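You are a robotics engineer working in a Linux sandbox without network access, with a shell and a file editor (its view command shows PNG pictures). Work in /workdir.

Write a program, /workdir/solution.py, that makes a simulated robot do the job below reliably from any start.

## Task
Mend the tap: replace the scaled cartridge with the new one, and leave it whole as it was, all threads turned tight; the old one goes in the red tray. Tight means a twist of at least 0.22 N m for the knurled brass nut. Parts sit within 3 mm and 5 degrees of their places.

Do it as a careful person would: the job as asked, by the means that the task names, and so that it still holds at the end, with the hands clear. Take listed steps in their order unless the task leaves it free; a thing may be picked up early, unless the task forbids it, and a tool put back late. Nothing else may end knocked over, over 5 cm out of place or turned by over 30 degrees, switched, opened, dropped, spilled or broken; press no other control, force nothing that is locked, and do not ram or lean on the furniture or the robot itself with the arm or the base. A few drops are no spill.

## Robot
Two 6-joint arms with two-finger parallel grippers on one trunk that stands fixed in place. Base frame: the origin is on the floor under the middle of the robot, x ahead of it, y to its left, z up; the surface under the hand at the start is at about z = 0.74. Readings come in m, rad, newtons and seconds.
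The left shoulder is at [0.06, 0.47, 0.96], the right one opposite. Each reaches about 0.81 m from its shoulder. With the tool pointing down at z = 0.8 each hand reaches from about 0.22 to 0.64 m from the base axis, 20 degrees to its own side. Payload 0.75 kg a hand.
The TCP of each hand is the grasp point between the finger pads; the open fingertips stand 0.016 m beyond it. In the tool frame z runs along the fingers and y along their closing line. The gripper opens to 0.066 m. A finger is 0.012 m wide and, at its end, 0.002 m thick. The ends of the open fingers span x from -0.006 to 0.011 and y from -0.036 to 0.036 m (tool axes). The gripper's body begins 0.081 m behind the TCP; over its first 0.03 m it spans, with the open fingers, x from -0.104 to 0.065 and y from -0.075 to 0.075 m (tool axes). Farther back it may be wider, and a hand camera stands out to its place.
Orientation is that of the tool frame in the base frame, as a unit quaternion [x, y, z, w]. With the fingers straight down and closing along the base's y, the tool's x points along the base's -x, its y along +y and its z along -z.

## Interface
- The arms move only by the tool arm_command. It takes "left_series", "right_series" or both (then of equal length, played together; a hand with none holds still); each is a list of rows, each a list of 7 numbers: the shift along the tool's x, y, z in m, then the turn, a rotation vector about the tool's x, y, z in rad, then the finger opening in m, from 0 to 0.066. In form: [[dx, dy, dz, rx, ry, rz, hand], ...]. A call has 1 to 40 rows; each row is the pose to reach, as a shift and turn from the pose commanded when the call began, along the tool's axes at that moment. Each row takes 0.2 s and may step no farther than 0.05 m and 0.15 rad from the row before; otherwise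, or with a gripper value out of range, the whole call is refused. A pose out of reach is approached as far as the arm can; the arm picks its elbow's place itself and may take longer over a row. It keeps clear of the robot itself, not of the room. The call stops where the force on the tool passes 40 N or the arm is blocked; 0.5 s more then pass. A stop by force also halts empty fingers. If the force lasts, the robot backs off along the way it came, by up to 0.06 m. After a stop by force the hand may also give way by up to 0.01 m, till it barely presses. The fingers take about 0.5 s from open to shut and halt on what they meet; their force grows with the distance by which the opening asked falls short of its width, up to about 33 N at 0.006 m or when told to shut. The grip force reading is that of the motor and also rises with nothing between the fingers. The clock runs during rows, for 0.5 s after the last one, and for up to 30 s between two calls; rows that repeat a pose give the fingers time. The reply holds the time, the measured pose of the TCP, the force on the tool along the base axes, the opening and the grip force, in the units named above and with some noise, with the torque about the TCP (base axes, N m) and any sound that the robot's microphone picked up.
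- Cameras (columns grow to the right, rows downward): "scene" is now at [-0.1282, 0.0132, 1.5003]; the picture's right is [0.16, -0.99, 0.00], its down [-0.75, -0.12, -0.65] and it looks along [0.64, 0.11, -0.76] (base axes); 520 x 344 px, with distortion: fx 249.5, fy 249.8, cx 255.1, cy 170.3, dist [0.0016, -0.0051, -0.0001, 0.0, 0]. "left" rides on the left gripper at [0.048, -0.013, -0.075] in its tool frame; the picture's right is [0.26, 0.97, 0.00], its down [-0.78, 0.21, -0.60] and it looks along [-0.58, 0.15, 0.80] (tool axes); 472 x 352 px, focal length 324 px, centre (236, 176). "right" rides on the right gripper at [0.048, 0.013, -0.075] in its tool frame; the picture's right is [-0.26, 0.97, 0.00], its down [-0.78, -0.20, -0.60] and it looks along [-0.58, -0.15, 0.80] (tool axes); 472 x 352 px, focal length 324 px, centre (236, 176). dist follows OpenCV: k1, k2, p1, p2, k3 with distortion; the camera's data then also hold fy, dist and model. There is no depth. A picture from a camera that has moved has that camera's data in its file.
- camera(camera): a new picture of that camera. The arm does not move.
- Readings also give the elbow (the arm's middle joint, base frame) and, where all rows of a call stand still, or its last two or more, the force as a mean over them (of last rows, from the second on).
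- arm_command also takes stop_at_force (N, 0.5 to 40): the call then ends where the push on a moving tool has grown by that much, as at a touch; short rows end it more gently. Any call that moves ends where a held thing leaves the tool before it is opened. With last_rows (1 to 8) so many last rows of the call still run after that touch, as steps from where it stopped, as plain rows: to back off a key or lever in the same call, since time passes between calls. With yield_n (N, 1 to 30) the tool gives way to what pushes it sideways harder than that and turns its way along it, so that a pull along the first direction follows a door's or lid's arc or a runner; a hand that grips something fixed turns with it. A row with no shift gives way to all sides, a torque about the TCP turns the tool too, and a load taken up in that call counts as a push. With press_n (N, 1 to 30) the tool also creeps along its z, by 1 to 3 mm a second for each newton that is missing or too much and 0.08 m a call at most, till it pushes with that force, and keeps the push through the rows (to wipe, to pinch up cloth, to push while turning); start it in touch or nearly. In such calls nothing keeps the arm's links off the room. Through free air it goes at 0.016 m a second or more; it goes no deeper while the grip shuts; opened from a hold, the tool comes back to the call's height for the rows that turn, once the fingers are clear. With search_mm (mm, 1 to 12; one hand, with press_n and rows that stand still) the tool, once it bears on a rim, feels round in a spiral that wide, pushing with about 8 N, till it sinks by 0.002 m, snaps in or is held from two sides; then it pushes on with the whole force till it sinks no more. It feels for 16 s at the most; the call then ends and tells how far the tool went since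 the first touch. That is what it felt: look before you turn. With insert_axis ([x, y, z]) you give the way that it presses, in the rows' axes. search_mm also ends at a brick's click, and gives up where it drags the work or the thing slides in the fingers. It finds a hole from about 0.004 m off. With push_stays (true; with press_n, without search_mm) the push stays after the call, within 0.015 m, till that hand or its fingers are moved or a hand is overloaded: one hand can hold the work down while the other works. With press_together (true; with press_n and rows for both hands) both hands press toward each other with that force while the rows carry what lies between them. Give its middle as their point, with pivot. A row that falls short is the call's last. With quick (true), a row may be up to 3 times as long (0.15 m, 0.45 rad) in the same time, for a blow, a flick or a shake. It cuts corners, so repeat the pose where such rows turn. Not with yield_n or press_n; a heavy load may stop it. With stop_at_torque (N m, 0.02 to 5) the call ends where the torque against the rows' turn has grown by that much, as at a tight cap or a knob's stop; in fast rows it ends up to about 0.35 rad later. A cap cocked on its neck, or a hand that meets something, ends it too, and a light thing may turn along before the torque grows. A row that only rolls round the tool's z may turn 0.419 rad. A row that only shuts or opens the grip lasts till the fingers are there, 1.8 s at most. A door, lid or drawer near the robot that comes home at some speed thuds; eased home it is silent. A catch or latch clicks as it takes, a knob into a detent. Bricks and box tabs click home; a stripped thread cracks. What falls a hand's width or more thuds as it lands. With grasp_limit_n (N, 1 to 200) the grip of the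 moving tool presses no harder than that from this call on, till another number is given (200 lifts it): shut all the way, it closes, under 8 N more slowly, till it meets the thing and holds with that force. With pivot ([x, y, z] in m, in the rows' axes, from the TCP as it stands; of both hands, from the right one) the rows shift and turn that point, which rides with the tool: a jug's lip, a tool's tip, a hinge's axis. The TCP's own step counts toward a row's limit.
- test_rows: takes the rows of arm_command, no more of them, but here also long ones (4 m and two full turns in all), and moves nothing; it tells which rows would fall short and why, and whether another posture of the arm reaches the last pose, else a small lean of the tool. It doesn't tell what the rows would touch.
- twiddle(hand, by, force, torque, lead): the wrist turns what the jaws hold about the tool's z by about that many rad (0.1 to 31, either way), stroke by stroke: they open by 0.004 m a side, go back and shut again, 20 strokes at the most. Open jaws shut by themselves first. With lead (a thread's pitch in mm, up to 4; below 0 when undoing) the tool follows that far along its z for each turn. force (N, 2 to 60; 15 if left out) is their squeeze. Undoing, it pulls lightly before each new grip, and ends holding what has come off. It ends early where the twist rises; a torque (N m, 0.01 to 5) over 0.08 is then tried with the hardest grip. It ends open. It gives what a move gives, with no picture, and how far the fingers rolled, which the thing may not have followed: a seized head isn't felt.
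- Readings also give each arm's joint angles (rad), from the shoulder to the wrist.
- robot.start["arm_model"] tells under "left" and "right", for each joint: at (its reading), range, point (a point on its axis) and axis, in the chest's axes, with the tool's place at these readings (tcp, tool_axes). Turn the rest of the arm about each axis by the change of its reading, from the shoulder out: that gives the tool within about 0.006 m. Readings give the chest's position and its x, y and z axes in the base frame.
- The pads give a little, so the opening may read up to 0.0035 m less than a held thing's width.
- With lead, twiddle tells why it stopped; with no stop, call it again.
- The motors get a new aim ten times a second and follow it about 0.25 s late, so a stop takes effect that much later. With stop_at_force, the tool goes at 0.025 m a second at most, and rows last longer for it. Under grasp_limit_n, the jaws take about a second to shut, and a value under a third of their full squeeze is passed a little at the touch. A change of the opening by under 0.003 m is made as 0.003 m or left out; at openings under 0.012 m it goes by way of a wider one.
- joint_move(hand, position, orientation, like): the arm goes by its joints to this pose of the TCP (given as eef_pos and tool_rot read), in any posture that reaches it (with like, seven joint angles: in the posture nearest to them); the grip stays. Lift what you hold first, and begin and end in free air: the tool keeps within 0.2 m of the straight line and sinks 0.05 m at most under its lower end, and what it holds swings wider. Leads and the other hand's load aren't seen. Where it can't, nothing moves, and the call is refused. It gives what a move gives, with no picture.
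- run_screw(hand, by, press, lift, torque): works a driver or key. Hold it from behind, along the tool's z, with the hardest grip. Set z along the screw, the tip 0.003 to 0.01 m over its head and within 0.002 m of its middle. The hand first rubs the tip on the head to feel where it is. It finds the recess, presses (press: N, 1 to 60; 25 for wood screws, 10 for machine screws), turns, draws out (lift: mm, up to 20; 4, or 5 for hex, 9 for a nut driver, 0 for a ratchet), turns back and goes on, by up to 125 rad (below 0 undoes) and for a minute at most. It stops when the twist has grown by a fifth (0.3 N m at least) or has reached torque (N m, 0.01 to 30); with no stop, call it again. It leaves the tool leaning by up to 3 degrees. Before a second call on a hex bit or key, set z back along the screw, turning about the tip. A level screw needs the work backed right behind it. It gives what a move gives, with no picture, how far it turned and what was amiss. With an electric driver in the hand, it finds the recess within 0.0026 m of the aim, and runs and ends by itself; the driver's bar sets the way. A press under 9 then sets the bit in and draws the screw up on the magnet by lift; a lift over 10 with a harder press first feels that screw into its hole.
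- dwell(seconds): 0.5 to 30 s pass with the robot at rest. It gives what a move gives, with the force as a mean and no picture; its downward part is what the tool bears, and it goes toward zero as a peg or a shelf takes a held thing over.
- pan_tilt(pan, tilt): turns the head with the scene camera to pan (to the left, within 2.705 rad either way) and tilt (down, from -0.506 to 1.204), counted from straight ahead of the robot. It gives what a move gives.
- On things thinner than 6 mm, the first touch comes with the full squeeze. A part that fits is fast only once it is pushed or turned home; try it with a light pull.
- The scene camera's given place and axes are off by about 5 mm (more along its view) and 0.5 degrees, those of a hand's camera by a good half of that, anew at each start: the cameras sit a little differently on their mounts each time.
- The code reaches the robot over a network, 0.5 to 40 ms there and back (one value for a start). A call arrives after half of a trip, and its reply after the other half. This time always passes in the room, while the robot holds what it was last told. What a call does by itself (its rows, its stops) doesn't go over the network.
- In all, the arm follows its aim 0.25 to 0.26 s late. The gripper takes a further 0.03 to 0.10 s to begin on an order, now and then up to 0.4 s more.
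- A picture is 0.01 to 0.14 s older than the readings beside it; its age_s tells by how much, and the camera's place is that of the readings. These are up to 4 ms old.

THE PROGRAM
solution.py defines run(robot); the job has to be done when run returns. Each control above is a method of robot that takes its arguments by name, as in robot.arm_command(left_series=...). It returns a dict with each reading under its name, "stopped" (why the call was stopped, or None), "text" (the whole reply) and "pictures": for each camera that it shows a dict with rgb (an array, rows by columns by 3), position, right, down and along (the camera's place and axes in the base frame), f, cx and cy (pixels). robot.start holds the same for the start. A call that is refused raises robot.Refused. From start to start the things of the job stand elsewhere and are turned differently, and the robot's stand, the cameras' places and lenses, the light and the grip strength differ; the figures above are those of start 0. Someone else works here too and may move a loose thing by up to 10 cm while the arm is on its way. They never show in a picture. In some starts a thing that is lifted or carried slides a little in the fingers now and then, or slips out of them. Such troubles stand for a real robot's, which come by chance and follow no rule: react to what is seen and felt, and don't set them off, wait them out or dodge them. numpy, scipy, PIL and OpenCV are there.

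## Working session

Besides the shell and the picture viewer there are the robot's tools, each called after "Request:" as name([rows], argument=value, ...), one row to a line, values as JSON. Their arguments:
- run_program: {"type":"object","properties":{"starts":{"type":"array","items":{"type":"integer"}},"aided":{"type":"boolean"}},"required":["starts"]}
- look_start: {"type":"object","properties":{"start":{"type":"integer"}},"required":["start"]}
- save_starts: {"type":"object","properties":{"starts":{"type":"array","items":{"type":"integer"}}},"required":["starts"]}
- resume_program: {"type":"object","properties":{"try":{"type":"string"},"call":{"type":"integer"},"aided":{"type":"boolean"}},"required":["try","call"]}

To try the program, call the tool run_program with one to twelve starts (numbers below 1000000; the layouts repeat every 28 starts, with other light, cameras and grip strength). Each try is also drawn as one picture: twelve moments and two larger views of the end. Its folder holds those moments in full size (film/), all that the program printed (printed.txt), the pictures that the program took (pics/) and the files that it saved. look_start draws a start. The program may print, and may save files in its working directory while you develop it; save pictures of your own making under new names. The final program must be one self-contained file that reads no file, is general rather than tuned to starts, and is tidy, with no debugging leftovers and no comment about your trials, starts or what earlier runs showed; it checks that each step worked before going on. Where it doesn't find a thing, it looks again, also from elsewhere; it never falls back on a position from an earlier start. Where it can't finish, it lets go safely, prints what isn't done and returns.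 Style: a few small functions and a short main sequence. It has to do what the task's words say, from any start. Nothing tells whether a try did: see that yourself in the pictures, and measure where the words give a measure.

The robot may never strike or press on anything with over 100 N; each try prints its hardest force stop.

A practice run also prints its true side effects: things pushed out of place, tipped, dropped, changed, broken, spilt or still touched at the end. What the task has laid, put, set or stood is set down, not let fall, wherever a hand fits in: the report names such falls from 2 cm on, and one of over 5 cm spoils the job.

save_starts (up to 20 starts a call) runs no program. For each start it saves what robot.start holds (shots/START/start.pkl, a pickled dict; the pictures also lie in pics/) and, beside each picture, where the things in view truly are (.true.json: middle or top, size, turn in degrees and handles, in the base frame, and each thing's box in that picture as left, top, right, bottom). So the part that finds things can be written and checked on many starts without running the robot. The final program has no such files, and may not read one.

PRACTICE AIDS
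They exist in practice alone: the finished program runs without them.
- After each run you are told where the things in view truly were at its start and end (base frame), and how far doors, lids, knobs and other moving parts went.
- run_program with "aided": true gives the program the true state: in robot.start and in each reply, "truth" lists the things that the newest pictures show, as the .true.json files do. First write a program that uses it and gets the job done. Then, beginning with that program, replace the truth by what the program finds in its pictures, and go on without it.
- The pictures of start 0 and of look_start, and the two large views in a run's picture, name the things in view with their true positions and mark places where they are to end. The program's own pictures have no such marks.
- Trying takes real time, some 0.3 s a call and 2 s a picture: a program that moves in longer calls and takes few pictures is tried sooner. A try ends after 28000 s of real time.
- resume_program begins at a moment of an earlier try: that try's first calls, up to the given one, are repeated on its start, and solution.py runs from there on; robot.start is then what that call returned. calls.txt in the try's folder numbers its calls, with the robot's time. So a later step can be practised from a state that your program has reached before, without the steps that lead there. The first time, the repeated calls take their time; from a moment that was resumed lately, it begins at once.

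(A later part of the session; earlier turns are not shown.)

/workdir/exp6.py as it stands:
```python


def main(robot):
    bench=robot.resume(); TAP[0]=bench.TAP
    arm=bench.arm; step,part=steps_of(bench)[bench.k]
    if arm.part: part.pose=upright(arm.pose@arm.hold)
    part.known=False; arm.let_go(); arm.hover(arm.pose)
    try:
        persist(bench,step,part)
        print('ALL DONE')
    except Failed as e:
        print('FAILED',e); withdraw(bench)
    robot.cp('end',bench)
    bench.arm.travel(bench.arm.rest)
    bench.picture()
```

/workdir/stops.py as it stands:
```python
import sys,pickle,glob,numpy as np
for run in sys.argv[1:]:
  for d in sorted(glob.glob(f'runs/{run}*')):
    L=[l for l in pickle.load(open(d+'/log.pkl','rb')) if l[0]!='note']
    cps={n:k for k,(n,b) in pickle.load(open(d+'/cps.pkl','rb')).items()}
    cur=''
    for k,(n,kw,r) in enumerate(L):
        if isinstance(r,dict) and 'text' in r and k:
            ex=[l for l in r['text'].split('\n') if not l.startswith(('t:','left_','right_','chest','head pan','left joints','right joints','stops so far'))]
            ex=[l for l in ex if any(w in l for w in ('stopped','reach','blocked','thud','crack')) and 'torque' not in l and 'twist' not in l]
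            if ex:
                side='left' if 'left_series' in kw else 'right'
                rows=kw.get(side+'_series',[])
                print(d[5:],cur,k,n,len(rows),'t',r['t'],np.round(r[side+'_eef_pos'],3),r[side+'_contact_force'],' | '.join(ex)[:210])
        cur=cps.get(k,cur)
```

```bash
cd /workdir && python3 mk.py exp6.py 047_start3038 lost354 && cat src/f_bench.py
```

```text
resume 047_start3038 call 354 596730
# ---------------------------------------------------------------- the table: what stands where, and where there is room

CELL, HALF = 0.004, 0.48
GRID = level_grid((0, 0), HALF, CELL, 0)
BODY = [(0, 0, 0.027, 0.08)]                                                      # posts: x, y, radius, height
SPOUT = [(x, 0, 0.015, 0.063) for x in np.linspace(-0.03, -0.089, 6)]
PLINTH = [(0, y, 0.062, BOARD[2]) for y in (-0.025, 0.025)]
TRAY_RADIUS, TRAY_FLOOR, TRAY_RIM = 0.078, 0.004, 0.025
SIDES = (0, 0.6, -0.6, 1.3, -1.3, 2.1, -2.1, 2.7, -2.7)                           # rolls of the hand to try
FINGERTIP = np.array([0.005, 0, 0.015])                                           # between the fingers' ends


def closed(mask, size):
    """A mask with the gaps filled that are narrower than size."""
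    return distance_transform_edt(distance_transform_edt(~mask) * CELL <= size / 2) * CELL > size / 2


def bare(rgb):
    return closed(is_mat(cv2.GaussianBlur(rgb, (0, 0), 0.7)), 0.01)


def cells(layer, points):
    """The values of a layer over GRID at some points."""
    index = np.clip(np.round((points[..., :2] + HALF) / CELL).astype(int), 0, len(GRID) - 1)
    return layer[index[..., 0], index[..., 1]]


def blobs(mask):
    """The cells of each patch in a mask over GRID, the largest first."""
    count, labels = cv2.connectedComponents(mask.astype(np.uint8))
    return sorted((GRID[labels == k] for k in range(1, count)), key=len, reverse=True)


def part_posts(part, T):
    """Upright cylinders that cover the part at pose T."""
    if tipped(T) and part.rolls:
        return np.array([[*apply(T, part.middle)[:2], 0.045, 0.055]])
    if part.name == 'lever':
        posts = [(0, 0.012, 0.024, 0.025)] + [(x, 0.02, 0.012, 0.025) for x in np.linspace(-0.03, -0.082, 4)]
    else:
        posts = [(0, 0, part.radius + 0.002, min(part.height, 0.048)), (0, 0, 0.006, part.height)]
    return np.array([(*apply(T, [x, 0, z])[:2], radius, T[2, 3] + top) for x, z, radius, top in posts])


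def hand_points(width):
    """Points on the fingers and on the underside of the gripper, in the tool's frame."""
    sections = ((0.016, 0.011, 0.003), (0, 0.015, 0.011), (-0.025, 0.024, 0.026), (-0.05, 0.03, 0.04))
    fingers = [(x, side * (opening(width) / 2 + y), z) for z, front, thick in sections
               for x in (-0.006, front) for y in (0, thick) for side in (-1, 1)]
    body = [(x, y, -0.081) for x in np.linspace(-0.104, 0.065, 8) for y in np.linspace(-0.075, 0.075, 7)]
    return np.array(fingers + body)


def beside(points, posts):
    """How far each point lies to the side of the nearest post."""
    return (norm(points[:, None, :2] - posts[:, :2]) - posts[:, 2]).min(1)


def clearance(points, posts):
    sideways = norm(points[:, None, :2] - posts[:, :2]) - posts[:, 2]
    return np.maximum(sideways, points[:, None, 2] - posts[:, 3]).min()


class Bench:
    """The arms, the parts and the table, in the tap's frame: its origin is on the table under the tap's axis."""

    def __init__(self, robot):
        self.robot, self.parts = robot, make_parts()
        self.arms = [Arm(robot, side) for side in ('left', 'right')]
        self.frame, self.gain = np.eye(4), np.ones(3)
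        self.misses = []                                   # hand poses at which a part could not be gripped
        self.parts[-1].pose, self.parts[-1].known = pose([-0.1, 0, 0]), False    # to be sought from the tap's front on

    def picture(self, pan=0.0, tilt=0.95):
        if norm(np.array(self.robot.dwell(seconds=0.5)['head pan, tilt']) - (pan, tilt)) > 0.03:
            self.robot.pan_tilt(pan=pan, tilt=tilt)
            self.robot.dwell(seconds=1)
        view = View(self.robot.camera(camera='scene')['pictures']['scene'], self.gain)
        view.pose = self.frame @ view.pose
        return view

    def set_up(self):
        """Find the tap, take the nearer arm for it, and map the table."""
        for arm in self.arms:
            arm.jump(arm.joints_for(arm.rest))
        self.gain = white_balance(self.picture(), level_grid((0.42, 0), 0.16, 0.008, TABLE))
        for pan in (0, 0.3, -0.3):
            view = self.picture(pan)
            tap = find_board(view)
            if tap is not None:
                break
        else:
            raise Failed('the tap is not to be seen')
        for arm in self.arms:
            arm.base = inv(tap)
        self.main, self.helper = sorted(self.arms, key=lambda arm: norm(arm.shoulder[:2]))
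        self.arm = self.main
        calibrate(self.main, self.parts[0])
        self.helper.base = self.main.base
        self.frame = pose(R=self.arm.base[:3, :3]) @ pose(-tap[:3, 3])
        view.pose = self.frame @ view.pose
        self.map_table(view)

    def map_table(self, view):
        """Take the mat's extent and the leaflet from a picture with no arm in the way."""
        rgb = view.colours(view.project(GRID))
        warm, _, bright = hues(rgb)
        mat = bare(rgb)
        sight = (view.pose[:3, 3] - GRID) / view.pose[2, 3]
        behind_tap = np.min([norm((GRID + z * sight)[..., :2]) for z in np.arange(0, 0.13, 0.01)], 0) < 0.03
        paper = closed(~mat & (bright > 105) & (warm < 0.4) & (GRID[..., 0] > 0.03) & ~behind_tap, 0.04)
        depth = distance_transform_edt(~closed(~paper, 0.07))[::5, ::5] * CELL
        inside = (depth > 0) & (depth < 0.13)
        self.leaflet = np.c_[GRID[::5, ::5][inside, :2], np.full(inside.sum(), 0.015), 2 * depth[inside] + 0.01]
        outline = cv2.convexHull(cv2.findNonZero(np.uint8(~closed(~mat, 0.06))))
        self.table = cv2.fillConvexPoly(np.zeros(mat.shape, np.uint8), outline, 1) > 0
        self.survey(view)

    @property
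    def inland(self):
        """How far each cell of GRID is from the table's edge."""
        return distance_transform_edt(self.table) * CELL

    def take_arm(self, arm):
        """Let one arm work, with the other out of its way."""
        if arm is not self.arm:
            self.arm.travel(self.arm.rest)
            self.arm = arm
        if not arm.calibrated:
            calibrate(arm, self.parts[0])
        return arm

    def survey(self, view=None):
        """Bring the free room, the tray and the place of a loose new cartridge up to date."""
        view, new = view or self.picture(), self.parts[-1]
        self.room = distance_transform_edt(bare(view.colours(view.project(GRID))) & self.table) * CELL
        rgb = view.colours(view.project(GRID + 0.02 * UP))
        red = blobs(is_red(rgb) & self.table)
        self.tray = None
        if red and len(red[0]) * CELL ** 2 > 0.005:
            self.tray = np.r_[cv2.minAreaRect(red[0][:, :2].astype(np.float32))[0], TRAY_FLOOR]
        blue = blobs(is_blue(rgb) & self.table & (np.abs(GRID[..., 1]) < 0.37))
        if blue and not (new.known and on_tap(new.pose)) and self.arm.part is not new:
            if not new.known or norm(blue[0].mean(0) - new.pose[:3, 3]) > 0.025:
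                new.pose, new.known = pose(blue[0].mean(0)), False
        self.robot.note('survey', self.room < 0.001, self.tray, new.pose)  # DEV

    def find_tray(self):
        for pan in (0, 0.3, -0.3):
            self.survey(self.picture(pan))
            if self.tray is not None:
                return
        raise Failed('the red tray is not to be seen')

    def arm_for(self, position):
        """The main arm, unless the place is far from it and nearer to the other one."""
        main, helper = (arm.distance(position) for arm in (self.main, self.helper))
        return self.helper if main > max(0.61, helper) and norm(position[:2]) > 0.03 else self.main

    def in_tray(self, points):
        return self.tray is not None and norm(points[..., :2] - self.tray[:2]) < 0.045

    def others(self, but):
        return np.vstack([BODY, self.leaflet, *[part_posts(part, part.pose) for part in self.parts if part is not but]])

    def posts(self, but):
        """Upright cylinders that cover all that a hand could run into on its way to a part."""
        tray = [] if self.tray is None or self.in_tray(but.pose[:3, 3]) else [(*self.tray[:2], TRAY_RADIUS, TRAY_RIM)]
        return np.vstack([SPOUT + PLINTH + tray, self.others(but)])

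    def places(self, part, middle):
        """Points on the mat, the board or the tray's floor where a part could be, around a given one."""
        places = GRID[self.table & (norm(GRID[..., :2] - middle[:2]) < 0.16)]
        places[:, 2] = BOARD[2] * (np.abs(places) < BOARD).all(1) + TRAY_FLOOR * self.in_tray(places)
        return places[beside(places, self.others(part)) > 0.01]


def facing(arm, part, place, grasp, side=0.0, quarters=0):
    """The held part's pose at a place, tipped by some quarter turns, with the hand pointing away from its shoulder."""
    lean = np.arctan2(-grasp[2, 0], -grasp[2, 2]) + quarters * np.pi / 2
    return part.resting(place, hand_rot(bearing(place - arm.shoulder) + side, lean) @ grasp[:3, :3].T)


def grasps(part, start, most_lean):
    """Hand poses in the part's frame that hold it, each with a cost. Those that can raise a fallen part cost least."""
    if tipped(start):
        axis, centre = (start[:3, 2], part.middle) if part.rolls else (start[:3, 1], 0.3 * part.middle)
        for lean in (0.9, -0.65, 0, 0.4):
            for yaw in bearing(axis) + np.arange(0, 6.2, np.pi / 8 if axis[2] < -0.7 else np.pi):
                R = hand_rot(yaw, lean)
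                grasp = inv(start) @ pose(apply(start, centre) - 0.008 * R[:, 2], R)
                yield grasp, 2.0 * (np.arccos(-grasp[2, 2]) > tipped(start) * np.pi / 2 - 0.6) + 0.2 * abs(lean)
        return
    yaws = {'lever': [0, 0.5, -0.5, np.pi, 2.64, -2.64]}.get(part.name, np.arange(16) * np.pi / 8)
    for lean in np.arange(0, most_lean, 0.05):
        for yaw in yaws[::4] if 'cartridge' in part.name else yaws:
            R = hand_rot(yaw, lean)
            yield pose((part.grip + 0.005 * np.sin(lean)) * UP - 0.006 * R[:, 2], R), 2 * lean + 0.1 * (yaw != 0)


def effort(arm, T):
    """How awkward a hand pose is; infinite if it, or the way up from it, is out of reach."""
    if not arm.reaches(T) or not arm.reaches(raised(T, HOVER)):
        return np.inf
    return 0.02 * arm.roll_of(T) ** 2 + 20 * max(0, arm.stretch(T) - 0.575)


def most_lean(part, start, goal):
    """Parts go on and off the tap with the hand nearly upright; elsewhere it may lean to reach them."""
    if on_tap(start) or goal is not None and on_tap(goal):
        return 0.46 if 'cartridge' in part.name else 0.26
    return 0.91 if 'cartridge' in part.name else 0.41


def plan_grasp(bench, part, start, goal=None, keyed=True, limit=np.inf):
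    """The best arm and grasp to take the part from start to goal, and its pose there. None if there are none."""
    posts, hand, best = bench.posts(part), hand_points(part.span(start)), (limit, None)
    at_tap = on_tap(start) or goal is not None and on_tap(goal)
    for arm in [bench.main] if at_tap else [bench.main, bench.helper]:
        for grasp, cost in grasps(part, start, most_lean(part, start, goal)):
            cost += 1.1 * (arm is bench.helper) + sum(alike(start @ grasp, miss) for miss in bench.misses)
            if cost < best[0] and (cost := cost + effort(arm, start @ grasp)) < best[0]:
                room = clearance(apply(start @ grasp, hand), posts)
                cost += 60 * max(0, 0.012 - room) + 3 * (room < 0.001) if room > -0.006 else np.inf
                ends = [goal] if keyed or goal is None else [goal, facing(arm, part, goal[:3, 3], grasp)]
                for k, end in enumerate(ends):
                    total = cost + 0.15 * k + (0 if end is None else effort(arm, end @ grasp))
                    best = min(best, (total, (arm, grasp, end)), key=lambda option: option[0])
    return best[1]


def plan_stroke(bench, part, points):
    """An arm and its poses that draw the shut fingertips through some points. None if the hand has no room."""
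    posts, hand = bench.posts(part), hand_points(0)
    for arm, lean, side in itertools.product((bench.main, bench.helper), (0, 0.45, -0.45), SIDES):
        R = hand_rot(bearing(points[0] - arm.shoulder) + side, lean)
        path = [pose(point - R @ FINGERTIP, R) for point in points]
        if all(clearance(apply(T, hand), posts) > 0 and effort(arm, T) < np.inf for T in path):
            return arm, path


def plan_topple(bench, lever):
    """The stroke that tips the lever from its side onto its foot, following the arc of the point that it pushes."""
    edge, axis = lever.pose[:3, 3] - lever.radius * UP, lever.pose[:3, 2]
    arc = ((0.048, 0.034), (0.028, 0.034), (0.014, 0.039), (0, 0.041), (-0.016, 0.039))
    if cells(bench.inland, edge - 0.024 * axis) > 0.01:
        return plan_stroke(bench, lever, [edge + out * axis + up * UP for out, up in arc])


def plan_shove(bench, part):
    """The shortest stroke that shoves a part to where it can be gripped, by the way that leaves it the most room."""
    points, posts, middle = apply(part.pose, part.points), bench.posts(part), apply(part.pose, part.middle)
    middle[2] = points[:, 2].min() + 0.014
    room = lambda shift: min(beside(points + shift, posts).min(), cells(bench.inland, middle + shift) - 0.06)
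    ways = [turn(k * np.pi / 8)[:, 0] for k in range(16)]
    for length in (0.03, 0.05, 0.08):
        for way in sorted(ways, key=lambda way: -room(length * way)):
            start = middle + (((points - middle) @ way).min() - 0.016) * way
            if room(length * way) > min(0, room(0)) and room(length * way / 2) > min(0, room(0)) - 0.002:
                plan = plan_stroke(bench, part, np.linspace(start, start + (length + 0.012) * way, 4))
                if plan and plan_grasp(bench, part, shifted(part.gripped(), length * way)):
                    return plan


def free_spots(bench, arm, margin):
    """Poses on the bare mat for the held part, as nearly upright as the grasp allows.

    Those come first that are near the tap, roomy, easy to reach and well away from the table's edge.
    """
    part, grasp, posts = arm.part, inv(arm.hold), bench.posts(arm.part)
    lean = np.arctan2(-grasp[2, 0], -grasp[2, 2])
    quarters = next(k for k in (0, 1, -1, 2, -2) if -0.75 < lean + k * np.pi / 2 < 1.02)
    places, hand = GRID[::3, ::3].reshape(-1, 3), hand_points(arm.width)
    room, out = np.minimum(cells(bench.room, places), beside(places, posts)), arm.distance(places)
    shared = np.maximum(*[other.distance(places) for other in bench.arms]) < 0.63
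    cost = norm(places) - 4 * np.minimum(room, 0.065) + 2 * np.maximum(0, np.abs(out - 0.44) - 0.08) + 0.05 * shared
    cost -= part.height / part.radius * np.minimum(cells(bench.inland, places), 0.13)
    for k in np.argsort(cost):
        for side in SIDES if room[k] > part.radius + 0.008 and 0.27 < out[k] < 0.75 else ():
            spot = facing(arm, part, places[k], grasp, side, quarters)
            if effort(arm, spot @ grasp) < np.inf:
                points, own = apply(spot @ grasp, hand), part_posts(part, spot)
                low = points[(points[:, 2] < 0.06) & cells(bench.table, points) & (beside(points, posts) > 0.03)]
                if ((cells(bench.room, own) - own[:, 2]).min() > 0.6 * margin
                        and cells(bench.room, low).min(initial=1) > 0.2 * margin
                        and min(clearance(points, posts), beside(own, posts).min() - part.radius) > margin):
                    yield spot


def plan_spot(bench, arm, wishes):
    """The handiest free spot that meets one of the wishes, taken in their order, or else any. None if there is none."""
    raisable = lambda spot: not (tipped(spot) and arm.part.rolls) or plan_grasp(bench, arm.part, spot, limit=1.9)
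    for wish in (*wishes, raisable, lambda spot: True):
        for margin in (0.025, 0.012):
            for spot in free_spots(bench, arm, margin):
                if wish(spot):
                    return spot
```

Request:
resume_program(try="047_start3038", call=354, aided=true)

```text
start 3038: the program ran to its end; ended at 1173 s after 256 calls; force stops 1, the hardest at 40 N; side effects: none; picture: runs/049_start3038/film.png
truly, at the start (base frame, m): new cartridge middle [0.44, -0.247, 0.774], turned 22.0 degrees; chrome shroud middle [0.462, -0.07, 0.831], turned -90.0 degrees; tap lever middle [0.428, -0.07, 0.866], turned -90.0 degrees; red tray top [0.466, 0.123, 0.744], turned -96.0 degrees; red tray middle [0.466, 0.123, 0.752], turned -96.0 degrees; leaflet middle [0.664, -0.129, 0.873], turned -88.0 degrees; valve head middle [0.467, 0.37, 0.767], turned -90.0 degrees; valve head middle [0.387, 0.41, 0.767], turned -90.0 degrees; thermometer middle [0.557, 0.38, 0.76], turned -90.0 degrees; valve head middle [0.467, 0.45, 0.767], turned -90.0 degrees
truly, at the end (base frame, m): new cartridge middle [0.461, -0.07, 0.835], turned -92.0 degrees; knurled brass nut middle [0.342, 0.004, 0.756], turned 74.0 degrees; chrome shroud middle [0.371, -0.303, 0.761], turned -15.0 degrees; tap lever middle [0.338, -0.172, 0.752], turned -123.0 degrees; scaled cartridge middle [0.46, 0.121, 0.778], turned -42.0 degrees; red tray top [0.466, 0.123, 0.744], turned -96.0 degrees; valve head middle [0.387, 0.41, 0.767], turned -90.0 degrees; valve head middle [0.467, 0.45, 0.767], turned -90.0 degrees; valve head middle [0.467, 0.37, 0.767], turned -90.0 degrees; air vent middle [0.557, 0.45, 0.783], turned -90.0 degrees; thermometer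 middle [0.557, 0.38, 0.76], turned -90.0 degrees; drilled block middle [0.557, 0.415, 0.751], turned -90.0 degrees
LOST t630.4 p[-144.5 -207.3  195.2] tilt[-0.1 -0.3] yaw32.2 F[-0.8 -0.1 -8.3] M[ 0.08 -0.22  0.02] w0.0 ff25.7
LOST t739.9 p[   8.7 -142.4  194.5] tilt[ 0.2 -2.1] yaw-87.7 F[-1.8 -1.7 -7.2] M[ 0.07 -0.22  0.  ] w52.2 ff0.1
LOST t813.3 p[  20.2 -126.6   66.6] tilt[  2.4 -43.1] yaw-88.9 F[-17.  -17.6   3.9] M[-0.15  0.15 -0.1 ] w53.9 ff0.1
LOST t887.9 p[  20.3 -128.4   66.7] tilt[  2.5 -43.9] yaw-88.8 F[-0.6 -1.6 -0.6] M[-0.13  0.09 -0.09] w53.9 ff0.2
LOST t998.7 p[  -1.7 -157.1  195. ] tilt[-0.4  1.3] yaw-88.3 F[-1.3 -0.8 -6.6] M[ 0.21 -0.14  0.01] w52.2 ff0.1
LOST t1108.9 p[  25.9 -299.   191.9] tilt[-2.4 46.3] yaw94.0 F[-2.   1.5 -6. ] M[-0.02 -0.18 -0.25] w52.2 ff0.2
ALL DONE
```

```bash
cd /workdir && grep -v "slide" runs/049_start3038/log.txt | grep -v '^ \[' | cut -c1-200 | tail -100
```

```text
STEP put_on new cartridge
   SEEN scan 1 new cartridge 0.68 p[-124.5 -186.1   19.8] yaw-54.0 tilt[-46.3 -33.8] moved[24.   8.2 19.8] TRUTHERR[21.3 20.  36.8] -90 truetilt 90 call 363
   SEEN scan 1 new cartridge 0.32 p[-117.5 -190.1   21.9] yaw133.8 tilt[-41.4 -39.6] moved[31.   4.3 21.9] TRUTHERR[28.3 16.1 38.9] 98 truetilt 90 call 365
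   SEEN scan 1 new cartridge 0.78 p[-121.  -183.3   18.7] yaw-54.6 tilt[-46.8 -33. ] moved[27.5 11.1 18.7] TRUTHERR[24.8 22.8 35.7] -91 truetilt 90 call 368
   SEEN scan True new cartridge 0.59 p[-122.  -188.7   20.7] yaw125.7 tilt[-46.5 -33.4] moved[26.5  5.6 20.7] TRUTHERR[23.8 17.4 37.7] 90 truetilt 90 call 370
   SEEN scan 1 new cartridge 0.61 p[-125.3 -182.7   21.5] yaw127.0 tilt[-45.8 -34.5] moved[23.2 11.7 21.5] TRUTHERR[20.5 23.4 38.5] 91 truetilt 90 call 372
agreed 0.7285576111994049 [[ 0.4475 -0.3612 -0.8181 -0.121 ]
push from t623.7 p[-156.5 -245.7   31.4] tilt[0.1 0.1] yaw31.7 F[2.7 2.9 5.1] M[-0.1   0.2  -0.04] w0.0 ff25.2 err[0.7 0.3 1.2] [ 0.1 -0.1  0.1]
push to t627.5 p[-141.9 -206.4   29.9] tilt[ 0.1 -0.2] yaw31.7 F[-7.7 -6.4  3. ] M[ 0.14 -0.18  0.  ] w0.0 ff25.3 err[-0.7  0.8 -0.3] [-0.2 -0.1  0.1]
LOST t630.4 p[-144.5 -207.3  195.2] tilt[-0.1 -0.3] yaw32.2 F[-0.8 -0.1 -8.3] M[ 0.08 -0.22  0.02] w0.0 ff25.7
CP lost380 380
STEP put_on new cartridge
   SEEN scan 1 new cartridge 0.71 p[-118.1 -166.4   19.3] yaw-51.5 tilt[-44.8 -35.7] moved[24.1  8.9 19.3] TRUTHERR[21.7 20.7 37.3] -90 truetilt 90 call 388
   SEEN scan True new cartridge 0.65 p[-112.7 -167.9   21. ] yaw128.4 tilt[-44.9 -35.6] moved[29.5  7.4 21. ] TRUTHERR[27.2 19.1 39. ] 90 truetilt 90 call 390
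   SEEN scan 1 new cartridge 0.78 p[-115.4 -163.9   17.9] yaw-52.2 tilt[-45.4 -34.9] moved[26.8 11.4 17.9] TRUTHERR[24.4 23.1 35.9] -90 truetilt 90 call 393
   SEEN scan True new cartridge 0.62 p[-116.  -168.2   19.5] yaw128.5 tilt[-44.9 -35.6] moved[26.1  7.1 19.5] TRUTHERR[23.8 18.9 37.5] 90 truetilt 90 call 395
   SEEN scan 1 new cartridge 0.61 p[-119.1 -162.8   21.4] yaw-51.0 tilt[-44.5 -36.2] moved[23.  12.5 21.4] TRUTHERR[20.7 24.2 39.4] -89 truetilt 90 call 397
agreed 0.7527972488783329 [[ 0.3068 -0.5287 -0.7914 -0.1154]
   SEEN see new cartridge 0.71 p[-116.  -165.9   16.6] yaw-50.6 tilt[-45.  -35.5] moved[-0.6 -2.1 -1.6] TRUTHERR[23.8 21.2 34.6] -89 truetilt 90 call 400
   SEEN see new cartridge 0.72 p[-115.6 -166.2   15.7] yaw-50.3 tilt[-45.  -35.4] moved[ 0.4 -0.3 -0.9] TRUTHERR[24.2 20.9 33.7] -88 truetilt 90 call 405
shut t708.9 p[-134.7 -180.6   23. ] tilt[-1.4 -0.6] yaw37.9 F[-1.2 -1.4 -1.1] M[-0.13  0.22 -0.05] w33.3 ff32.8
   SEEN hand [0.8, 0.8, 0.8] new cartridge 0.80 p[  10.8 -167.9  184.8] yaw-175.5 tilt[-0.3 57.2] moved[-0.3 -0.5 -1.9] TRUTHERR[  0.7 -31.4  32.8] -88 truetilt 89 call 416
   SEEN see new cartridge 0.78 p[  14.4 -165.6   16.3] yaw-176.3 tilt[-1.5 57.3] moved[-0.   0.1 -1.7] TRUTHERR[  1.3 -31.1  34.3] -88 truetilt 90 call 427
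LOST t739.9 p[   8.7 -142.4  194.5] tilt[ 0.2 -2.1] yaw-87.7 F[-1.8 -1.7 -7.2] M[ 0.07 -0.22  0.  ] w52.2 ff0.1
CP lost428 428
STEP put_on new cartridge
   SEEN scan True new cartridge 0.73 p[  12.7 -166.5   18.1] yaw1.8 tilt[-2.5 57.2] moved[  7.8 -21.4  18.1] TRUTHERR[ -0.3 -32.   36.1] 90 truetilt 90 call 435
   SEEN scan 1 new cartridge 0.78 p[  14.6 -167.7   16.6] yaw-178.3 tilt[-1.1 57.3] moved[  9.7 -22.7  16.6] TRUTHERR[  1.6 -33.2  34.6] -90 truetilt 90 call 437
   SEEN scan 1 new cartridge 0.68 p[  14.5 -164.2   18.5] yaw-178.4 tilt[-1.7 57.3] moved[  9.5 -19.2  18.5] TRUTHERR[  1.4 -29.7  36.5] -90 truetilt 90 call 440
   SEEN scan True new cartridge 0.72 p[  14.2 -167.2   16.2] yaw1.5 tilt[-1.6 57.3] moved[  9.2 -22.2  16.2] TRUTHERR[  1.1 -32.7  34.2] 89 truetilt 90 call 442
   SEEN scan True new cartridge 0.71 p[  12.4 -164.    19.5] yaw1.5 tilt[-1.4 57.3] moved[  7.4 -19.   19.5] TRUTHERR[ -0.7 -29.5  37.5] 89 truetilt 90 call 444
agreed 0.7967108545571774 [[-0.7069  0.7071 -0.0186  0.0146]
   SEEN see new cartridge 0.76 p[  13.8 -164.3   15.4] yaw-178.3 tilt[-1.2 57.3] moved[-0.8  3.4 -1.1] TRUTHERR[  0.7 -29.8  33.4] -90 truetilt 90 call 447
LOST t813.3 p[  20.2 -126.6   66.6] tilt[  2.4 -43.1] yaw-88.9 F[-17.  -17.6   3.9] M[-0.15  0.15 -0.1 ] w53.9 ff0.1
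CP lost449 449
STEP put_on new cartridge
   SEEN scan True new cartridge 0.73 p[  13.  -166.2   17.6] yaw1.5 tilt[-2.4 57.2] moved[  8.1 -20.7  17.6] TRUTHERR[ -0.1 -31.7  35.6] 90 truetilt 90 call 456
   SEEN scan 1 new cartridge 0.79 p[  14.2 -168.1   16.4] yaw-178.2 tilt[-1.  57.3] moved[  9.4 -22.6  16.4] TRUTHERR[  1.1 -33.6  34.4] -90 truetilt 90 call 458
   SEEN scan 1 new cartridge 0.69 p[  14.5 -164.1   18.4] yaw-178.4 tilt[-1.6 57.3] moved[  9.7 -18.7  18.4] TRUTHERR[  1.4 -29.6  36.4] -90 truetilt 90 call 461
   SEEN scan True new cartridge 0.72 p[  14.7 -167.2   15.8] yaw2.3 tilt[-2.5 57.2] moved[  9.8 -21.8  15.8] TRUTHERR[  1.6 -32.7  33.8] 90 truetilt 90 call 463
   SEEN scan True new cartridge 0.67 p[  12.1 -163.9   19.8] yaw1.5 tilt[-1.4 57.3] moved[  7.3 -18.5  19.8] TRUTHERR[ -0.9 -29.4  37.8] 89 truetilt 90 call 465
agreed 0.7939318554093373 [[ 0.8647  0.5021 -0.0156  0.0141]
   SEEN see new cartridge 0.74 p[  13.9 -164.5   15. ] yaw1.1 tilt[-1.3 57.3] moved[-0.2  3.4 -0.9] TRUTHERR[  0.9 -30.   33. ] 89 truetilt 90 call 468
LOST t887.9 p[  20.3 -128.4   66.7] tilt[  2.5 -43.9] yaw-88.8 F[-0.6 -1.6 -0.6] M[-0.13  0.09 -0.09] w53.9 ff0.2
CP lost470 470
STEP put_on new cartridge
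   SEEN scan True new cartridge 0.70 p[  12.7 -166.3   18.3] yaw2.2 tilt[-3.1 57.2] moved[  8.3 -21.   18.3] TRUTHERR[ -0.3 -31.8  36.3] 90 truetilt 90 call 477
   SEEN scan 1 new cartridge 0.76 p[  14.9 -167.7   16.9] yaw-178.6 tilt[-0.8 57.3] moved[ 10.4 -22.5  16.9] TRUTHERR[  1.8 -33.2  34.9] -91 truetilt 90 call 479
   SEEN scan 1 new cartridge 0.67 p[  14.4 -163.8   18.7] yaw-178.5 tilt[-1.6 57.3] moved[ 10.  -18.6  18.7] TRUTHERR[  1.4 -29.3  36.7] -90 truetilt 90 call 482
   SEEN scan True new cartridge 0.72 p[  14.4 -167.4   16.6] yaw1.9 tilt[-1.9 57.3] moved[  9.9 -22.1  16.6] TRUTHERR[  1.3 -32.9  34.6] 90 truetilt 90 call 484
   SEEN scan True new cartridge 0.67 p[  12.4 -164.    19.6] yaw1.7 tilt[-1.7 57.3] moved[  8.  -18.7  19.6] TRUTHERR[ -0.6 -29.5  37.6] 90 truetilt 90 call 486
agreed 0.7820113963668147 [[ 0.8897  0.4562 -0.017   0.015 ]
   SEEN see new cartridge 0.79 p[  14.7 -167.2   16. ] yaw0.9 tilt[-1.7 57.2] moved[-0.3  0.5 -0.6] TRUTHERR[  1.6 -32.7  34. ] 89 truetilt 90 call 489
   SEEN see new cartridge 0.73 p[  14.9 -166.9   15. ] yaw1.2 tilt[-2.  57.2] moved[ 0.2  0.4 -1. ] TRUTHERR[  1.8 -32.4  33. ] 89 truetilt 90 call 494
shut t968.9 p[  13.8 -143.8   24. ] tilt[-0.1 -0.1] yaw91.6 F[-1.1 -1.6 -0.5] M[-0.   -0.07  0.03] w33.1 ff33.2
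   SEEN hand [0.76, 0.78, 0.77] new cartridge 0.76 p[  -0.5 -132.1  186.9] yaw-179.4 tilt[  0.5 -57.3] moved[-0.2 -0.2 -0.1] TRUTHERR[-1.5 32.4 33.9] 94 truetilt 92 call 503
   SEEN see new cartridge 0.80 p[  -0.1 -131.8   16.9] yaw179.9 tilt[  0.5 -57.3] moved[ 0.1  0.9 -1.6] TRUTHERR[-2.  32.7 33.9] 89 truetilt 90 call 514
LOST t998.7 p[  -1.7 -157.1  195. ] tilt[-0.4  1.3] yaw-88.3 F[-1.3 -0.8 -6.6] M[ 0.21 -0.14  0.01] w52.2 ff0.1
CP lost515 515
STEP put_on new cartridge
   SEEN scan 1 new cartridge 0.63 p[  -2.9 -133.2   20.2] yaw0.5 tilt[  0.6 -57.3] moved[ 7.4 26.8 20.2] TRUTHERR[-4.9 31.3 37.2] -90 truetilt 90 call 522
   SEEN scan True new cartridge 0.69 p[   0.9 -134.7   18.6] yaw-179.4 tilt[  0.6 -57.3] moved[11.2 25.3 18.6] TRUTHERR[-1.1 29.8 35.6] 90 truetilt 90 call 524
   SEEN scan True new cartridge 0.77 p[   0.2 -131.5   16.6] yaw180.0 tilt[  0.3 -57.3] moved[10.4 28.5 16.6] TRUTHERR[-1.8 33.  33.6] 89 truetilt 90 call 527
   SEEN scan 1 new cartridge 0.72 p[  -0.8 -134.    17.6] yaw0.8 tilt[  0.8 -57.3] moved[ 9.5 26.  17.6] TRUTHERR[-2.8 30.5 34.6] -90 truetilt 90 call 529
   SEEN scan 1 new cartridge 0.79 p[  -1.3 -131.2   18.3] yaw1.3 tilt[ -0.2 -57.3] moved[ 9.  28.8 18.3] TRUTHERR[-3.3 33.3 35.3] -90 truetilt 90 call 531
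agreed 0.8019118385733103 [[ 0.5001 -0.866  -0.0044 -0.0013]
   SEEN see new cartridge 0.77 p[   0.1 -133.9   16.6] yaw2.3 tilt[  0.5 -57.3] moved[ 1.5 -2.8 -1.9] TRUTHERR[-1.8 30.6 33.6] -89 truetilt 90 call 534
   SEEN see new cartridge 0.73 p[   0.4 -133.6   15.8] yaw2.3 tilt[  0.5 -57.3] moved[ 0.3  0.2 -0.8] TRUTHERR[-1.6 30.9 32.8] -89 truetilt 90 call 539
shut t1076.5 p[   1.2 -162.6   22. ] tilt[-0.3 34.5] yaw-89.5 F[-3.4 -1.2  0.3] M[-0.02 -0.07 -0.12] w33.1 ff33.1
   SEEN hand [0.65, 0.68, 0.68] new cartridge 0.65 p[  22.5 -252.5  164.4] yaw-117.1 tilt[0.9 2.6] moved[-0.2  0.1  0.5] TRUTHERR[-0.8 -2.8 -1.6] -88 truetilt 2 call 549
   SEEN see new cartridge 0.63 p[  26.4 -251.    -1.7] yaw-119.4 tilt[-0.1 -0.5] moved[ 0.4  0.5 -0.3] TRUTHERR[-0.9 -0.3 -1.7] -90 truetilt 0 call 561
LOST t1108.9 p[  25.9 -299.   191.9] tilt[-2.4 46.3] yaw94.0 F[-2.   1.5 -6. ] M[-0.02 -0.18 -0.25] w52.2 ff0.2
CP lost562 562
STEP put_on new cartridge
   SEEN scan True new cartridge 0.76 p[  26.6 -249.9   -1.8] yaw-28.0 tilt[-0.  -0.1] moved[10.6 -0.7 -1.8] TRUTHERR[-0.7  0.8 -1.8] 1 truetilt 0 call 569
   SEEN see new cartridge 0.81 p[  25.3 -250.4   -0. ] yaw-31.4 tilt[0.2 0. ] moved[-1.4 -0.4  1.8] TRUTHERR[-2.1  0.4 -0. ] -2 truetilt 0 call 572
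   SEEN see new cartridge 0.78 p[  26.2 -250.6   -0.6] yaw-29.6 tilt[-0.1  0.2] moved[ 1.  -0.3 -0.6] TRUTHERR[-1.1  0.1 -0.6] -1 truetilt 0 call 577
shut t1132.8 p[  25.  -249.8   67.9] tilt[-0.   0.1] yaw-31.4 F[ 0.8  0.6 -0.3] M[ 0.1  -0.09 -0.02] w7.8 ff33.1
   SEEN hand [0.58, 0.59, 0.59] new cartridge 0.58 p[ -2.5  -3.9 122.2] yaw-0.4 tilt[-0.  -0.3] moved[-0.2 -0.1 -0.7] TRUTHERR[ 0.   0.1 -1.8] 1 truetilt 0 call 584
   SEEN see new cartridge 0.82 p[-0.5 -0.1 60.4] yaw-2.1 tilt[-0.1 -0.3] moved[-0.5 -0.1  0.4] TRUTHERR[-1.  -0.  -0.6] -0 truetilt 0 call 606
ALL DONE
CP end 607
```

View /workdir/runs/049_start3038/film.png

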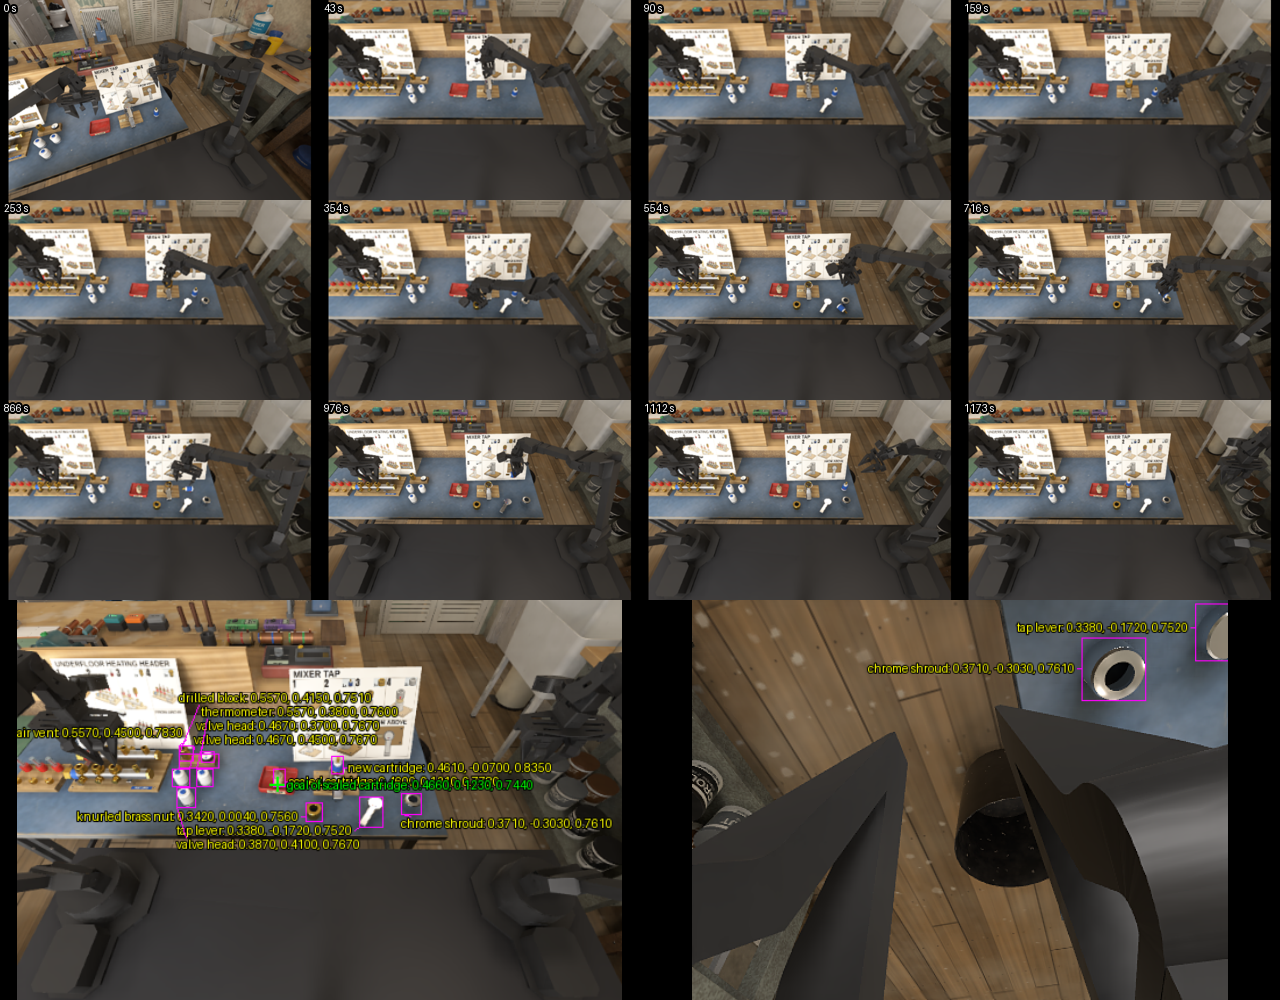

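```bash
cd /workdir && python3 stops.py 049_start3038 | cut -c1-400; cat src/a_geom.py; ls runs/049_start3038/film; sed -n '/^ *44[5-9]/p;/^ *46[6-9]/p' runs/049_start3038/calls.txt | cut -c1-200
```

```text
"""Mend the tap: take off lever, shroud and nut, change the cartridge, and put it all together again.

The hand cameras are first matched to the tap, so that the arms can work in its frame. Every part is
looked at before it is gripped, while it is held and after it is let go; a part that is not where it
should be is searched for, and its step is done again.
"""
import contextlib
import copy
import functools
import itertools

import cv2
import numpy as np
from scipy.ndimage import distance_transform_edt, map_coordinates
from scipy.optimize import least_squares
from scipy.spatial.transform import Rotation

# ---------------------------------------------------------------- geometry

DOWN = np.diag([-1.0, 1.0, -1.0])
UP = np.array([0.0, 0.0, 1.0])


class Failed(Exception):
    """A step did not work and cannot be put right."""


class Lost(Exception):
    """A part is not where it was thought to be, on the table or in the fingers."""


def rot(v):
    return cv2.Rodrigues(np.asarray(v, float))[0]


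def rotvec(R):
    return Rotation.from_matrix(R).as_rotvec()


def turn(angle):
    return rot(angle * UP)


def pitch(angle):
    return rot([0, angle, 0])


def pose(p=(0, 0, 0), R=np.eye(3)):
    T = np.eye(4)
    T[:3, :3], T[:3, 3] = R, p
    return T


def inv(T):
    return pose(-T[:3, :3].T @ T[:3, 3], T[:3, :3].T)


def apply(T, points):
    return np.asarray(points) @ T[:3, :3].T + T[:3, 3]


def shifted(T, d):
    return pose(T[:3, 3] + d, T[:3, :3])


def backed(T, distance):
    """A hand pose drawn back along its fingers."""
    return shifted(T, -distance * T[:3, 2])


def raised(T, z):
    return shifted(T, max(0, z - T[2, 3]) * UP)


def on_tap(T):
    return norm(T[:2, 3]) < 0.015


def tipped(T):
    """0 for a part that stands, 1 if it lies on its side and 2 if it is upside down."""
    return int(T[2, 2] < 0.7) + int(T[2, 2] < -0.7)


def upright(T):
    return pose(T[:3, 3], turn(bearing(T[:3, 0])))


def gap(A, B):
    """The shift and the turn that lead from pose A to pose B."""
    return np.r_[B[:3, 3] - A[:3, 3], rotvec(B[:3, :3] @ A[:3, :3].T)]


def alike(A, B):
    return norm(A[:3, 3] - B[:3, 3]) < 0.02 and norm(gap(A, B)[3:]) < 0.3


def moved(T, step):
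    return pose(T[:3, 3] + step[:3], rot(step[3:]) @ T[:3, :3])


def wrap(angle):
    return (angle + np.pi) % (2 * np.pi) - np.pi


def bearing(v):
    return np.arctan2(v[1], v[0])


def norm(v):
    return np.linalg.norm(v, axis=-1)


def hand_rot(yaw, lean=0.0):
    """Fingers down, closing line level; the camera looks towards yaw and the tips lean that way."""
    return turn(yaw) @ pitch(-lean) @ DOWN


def hand_yaw(T):
    return bearing(T[:3, 1]) - np.pi / 2


00_0s.png
01_43s.png
02_90s.png
03_159s.png
04_253s.png
05_354s.png
06_554s.png
07_716s.png
08_866s.png
09_976s.png
10_1112s.png
11_1173s.png
445 804.9 s arm_command
446 810.0 s arm_command
447 810.0 s camera
448 812.3 s arm_command
449 813.3 s arm_command
466 879.5 s arm_command
467 884.7 s arm_command
468 884.7 s camera
469 887.0 s arm_command
```

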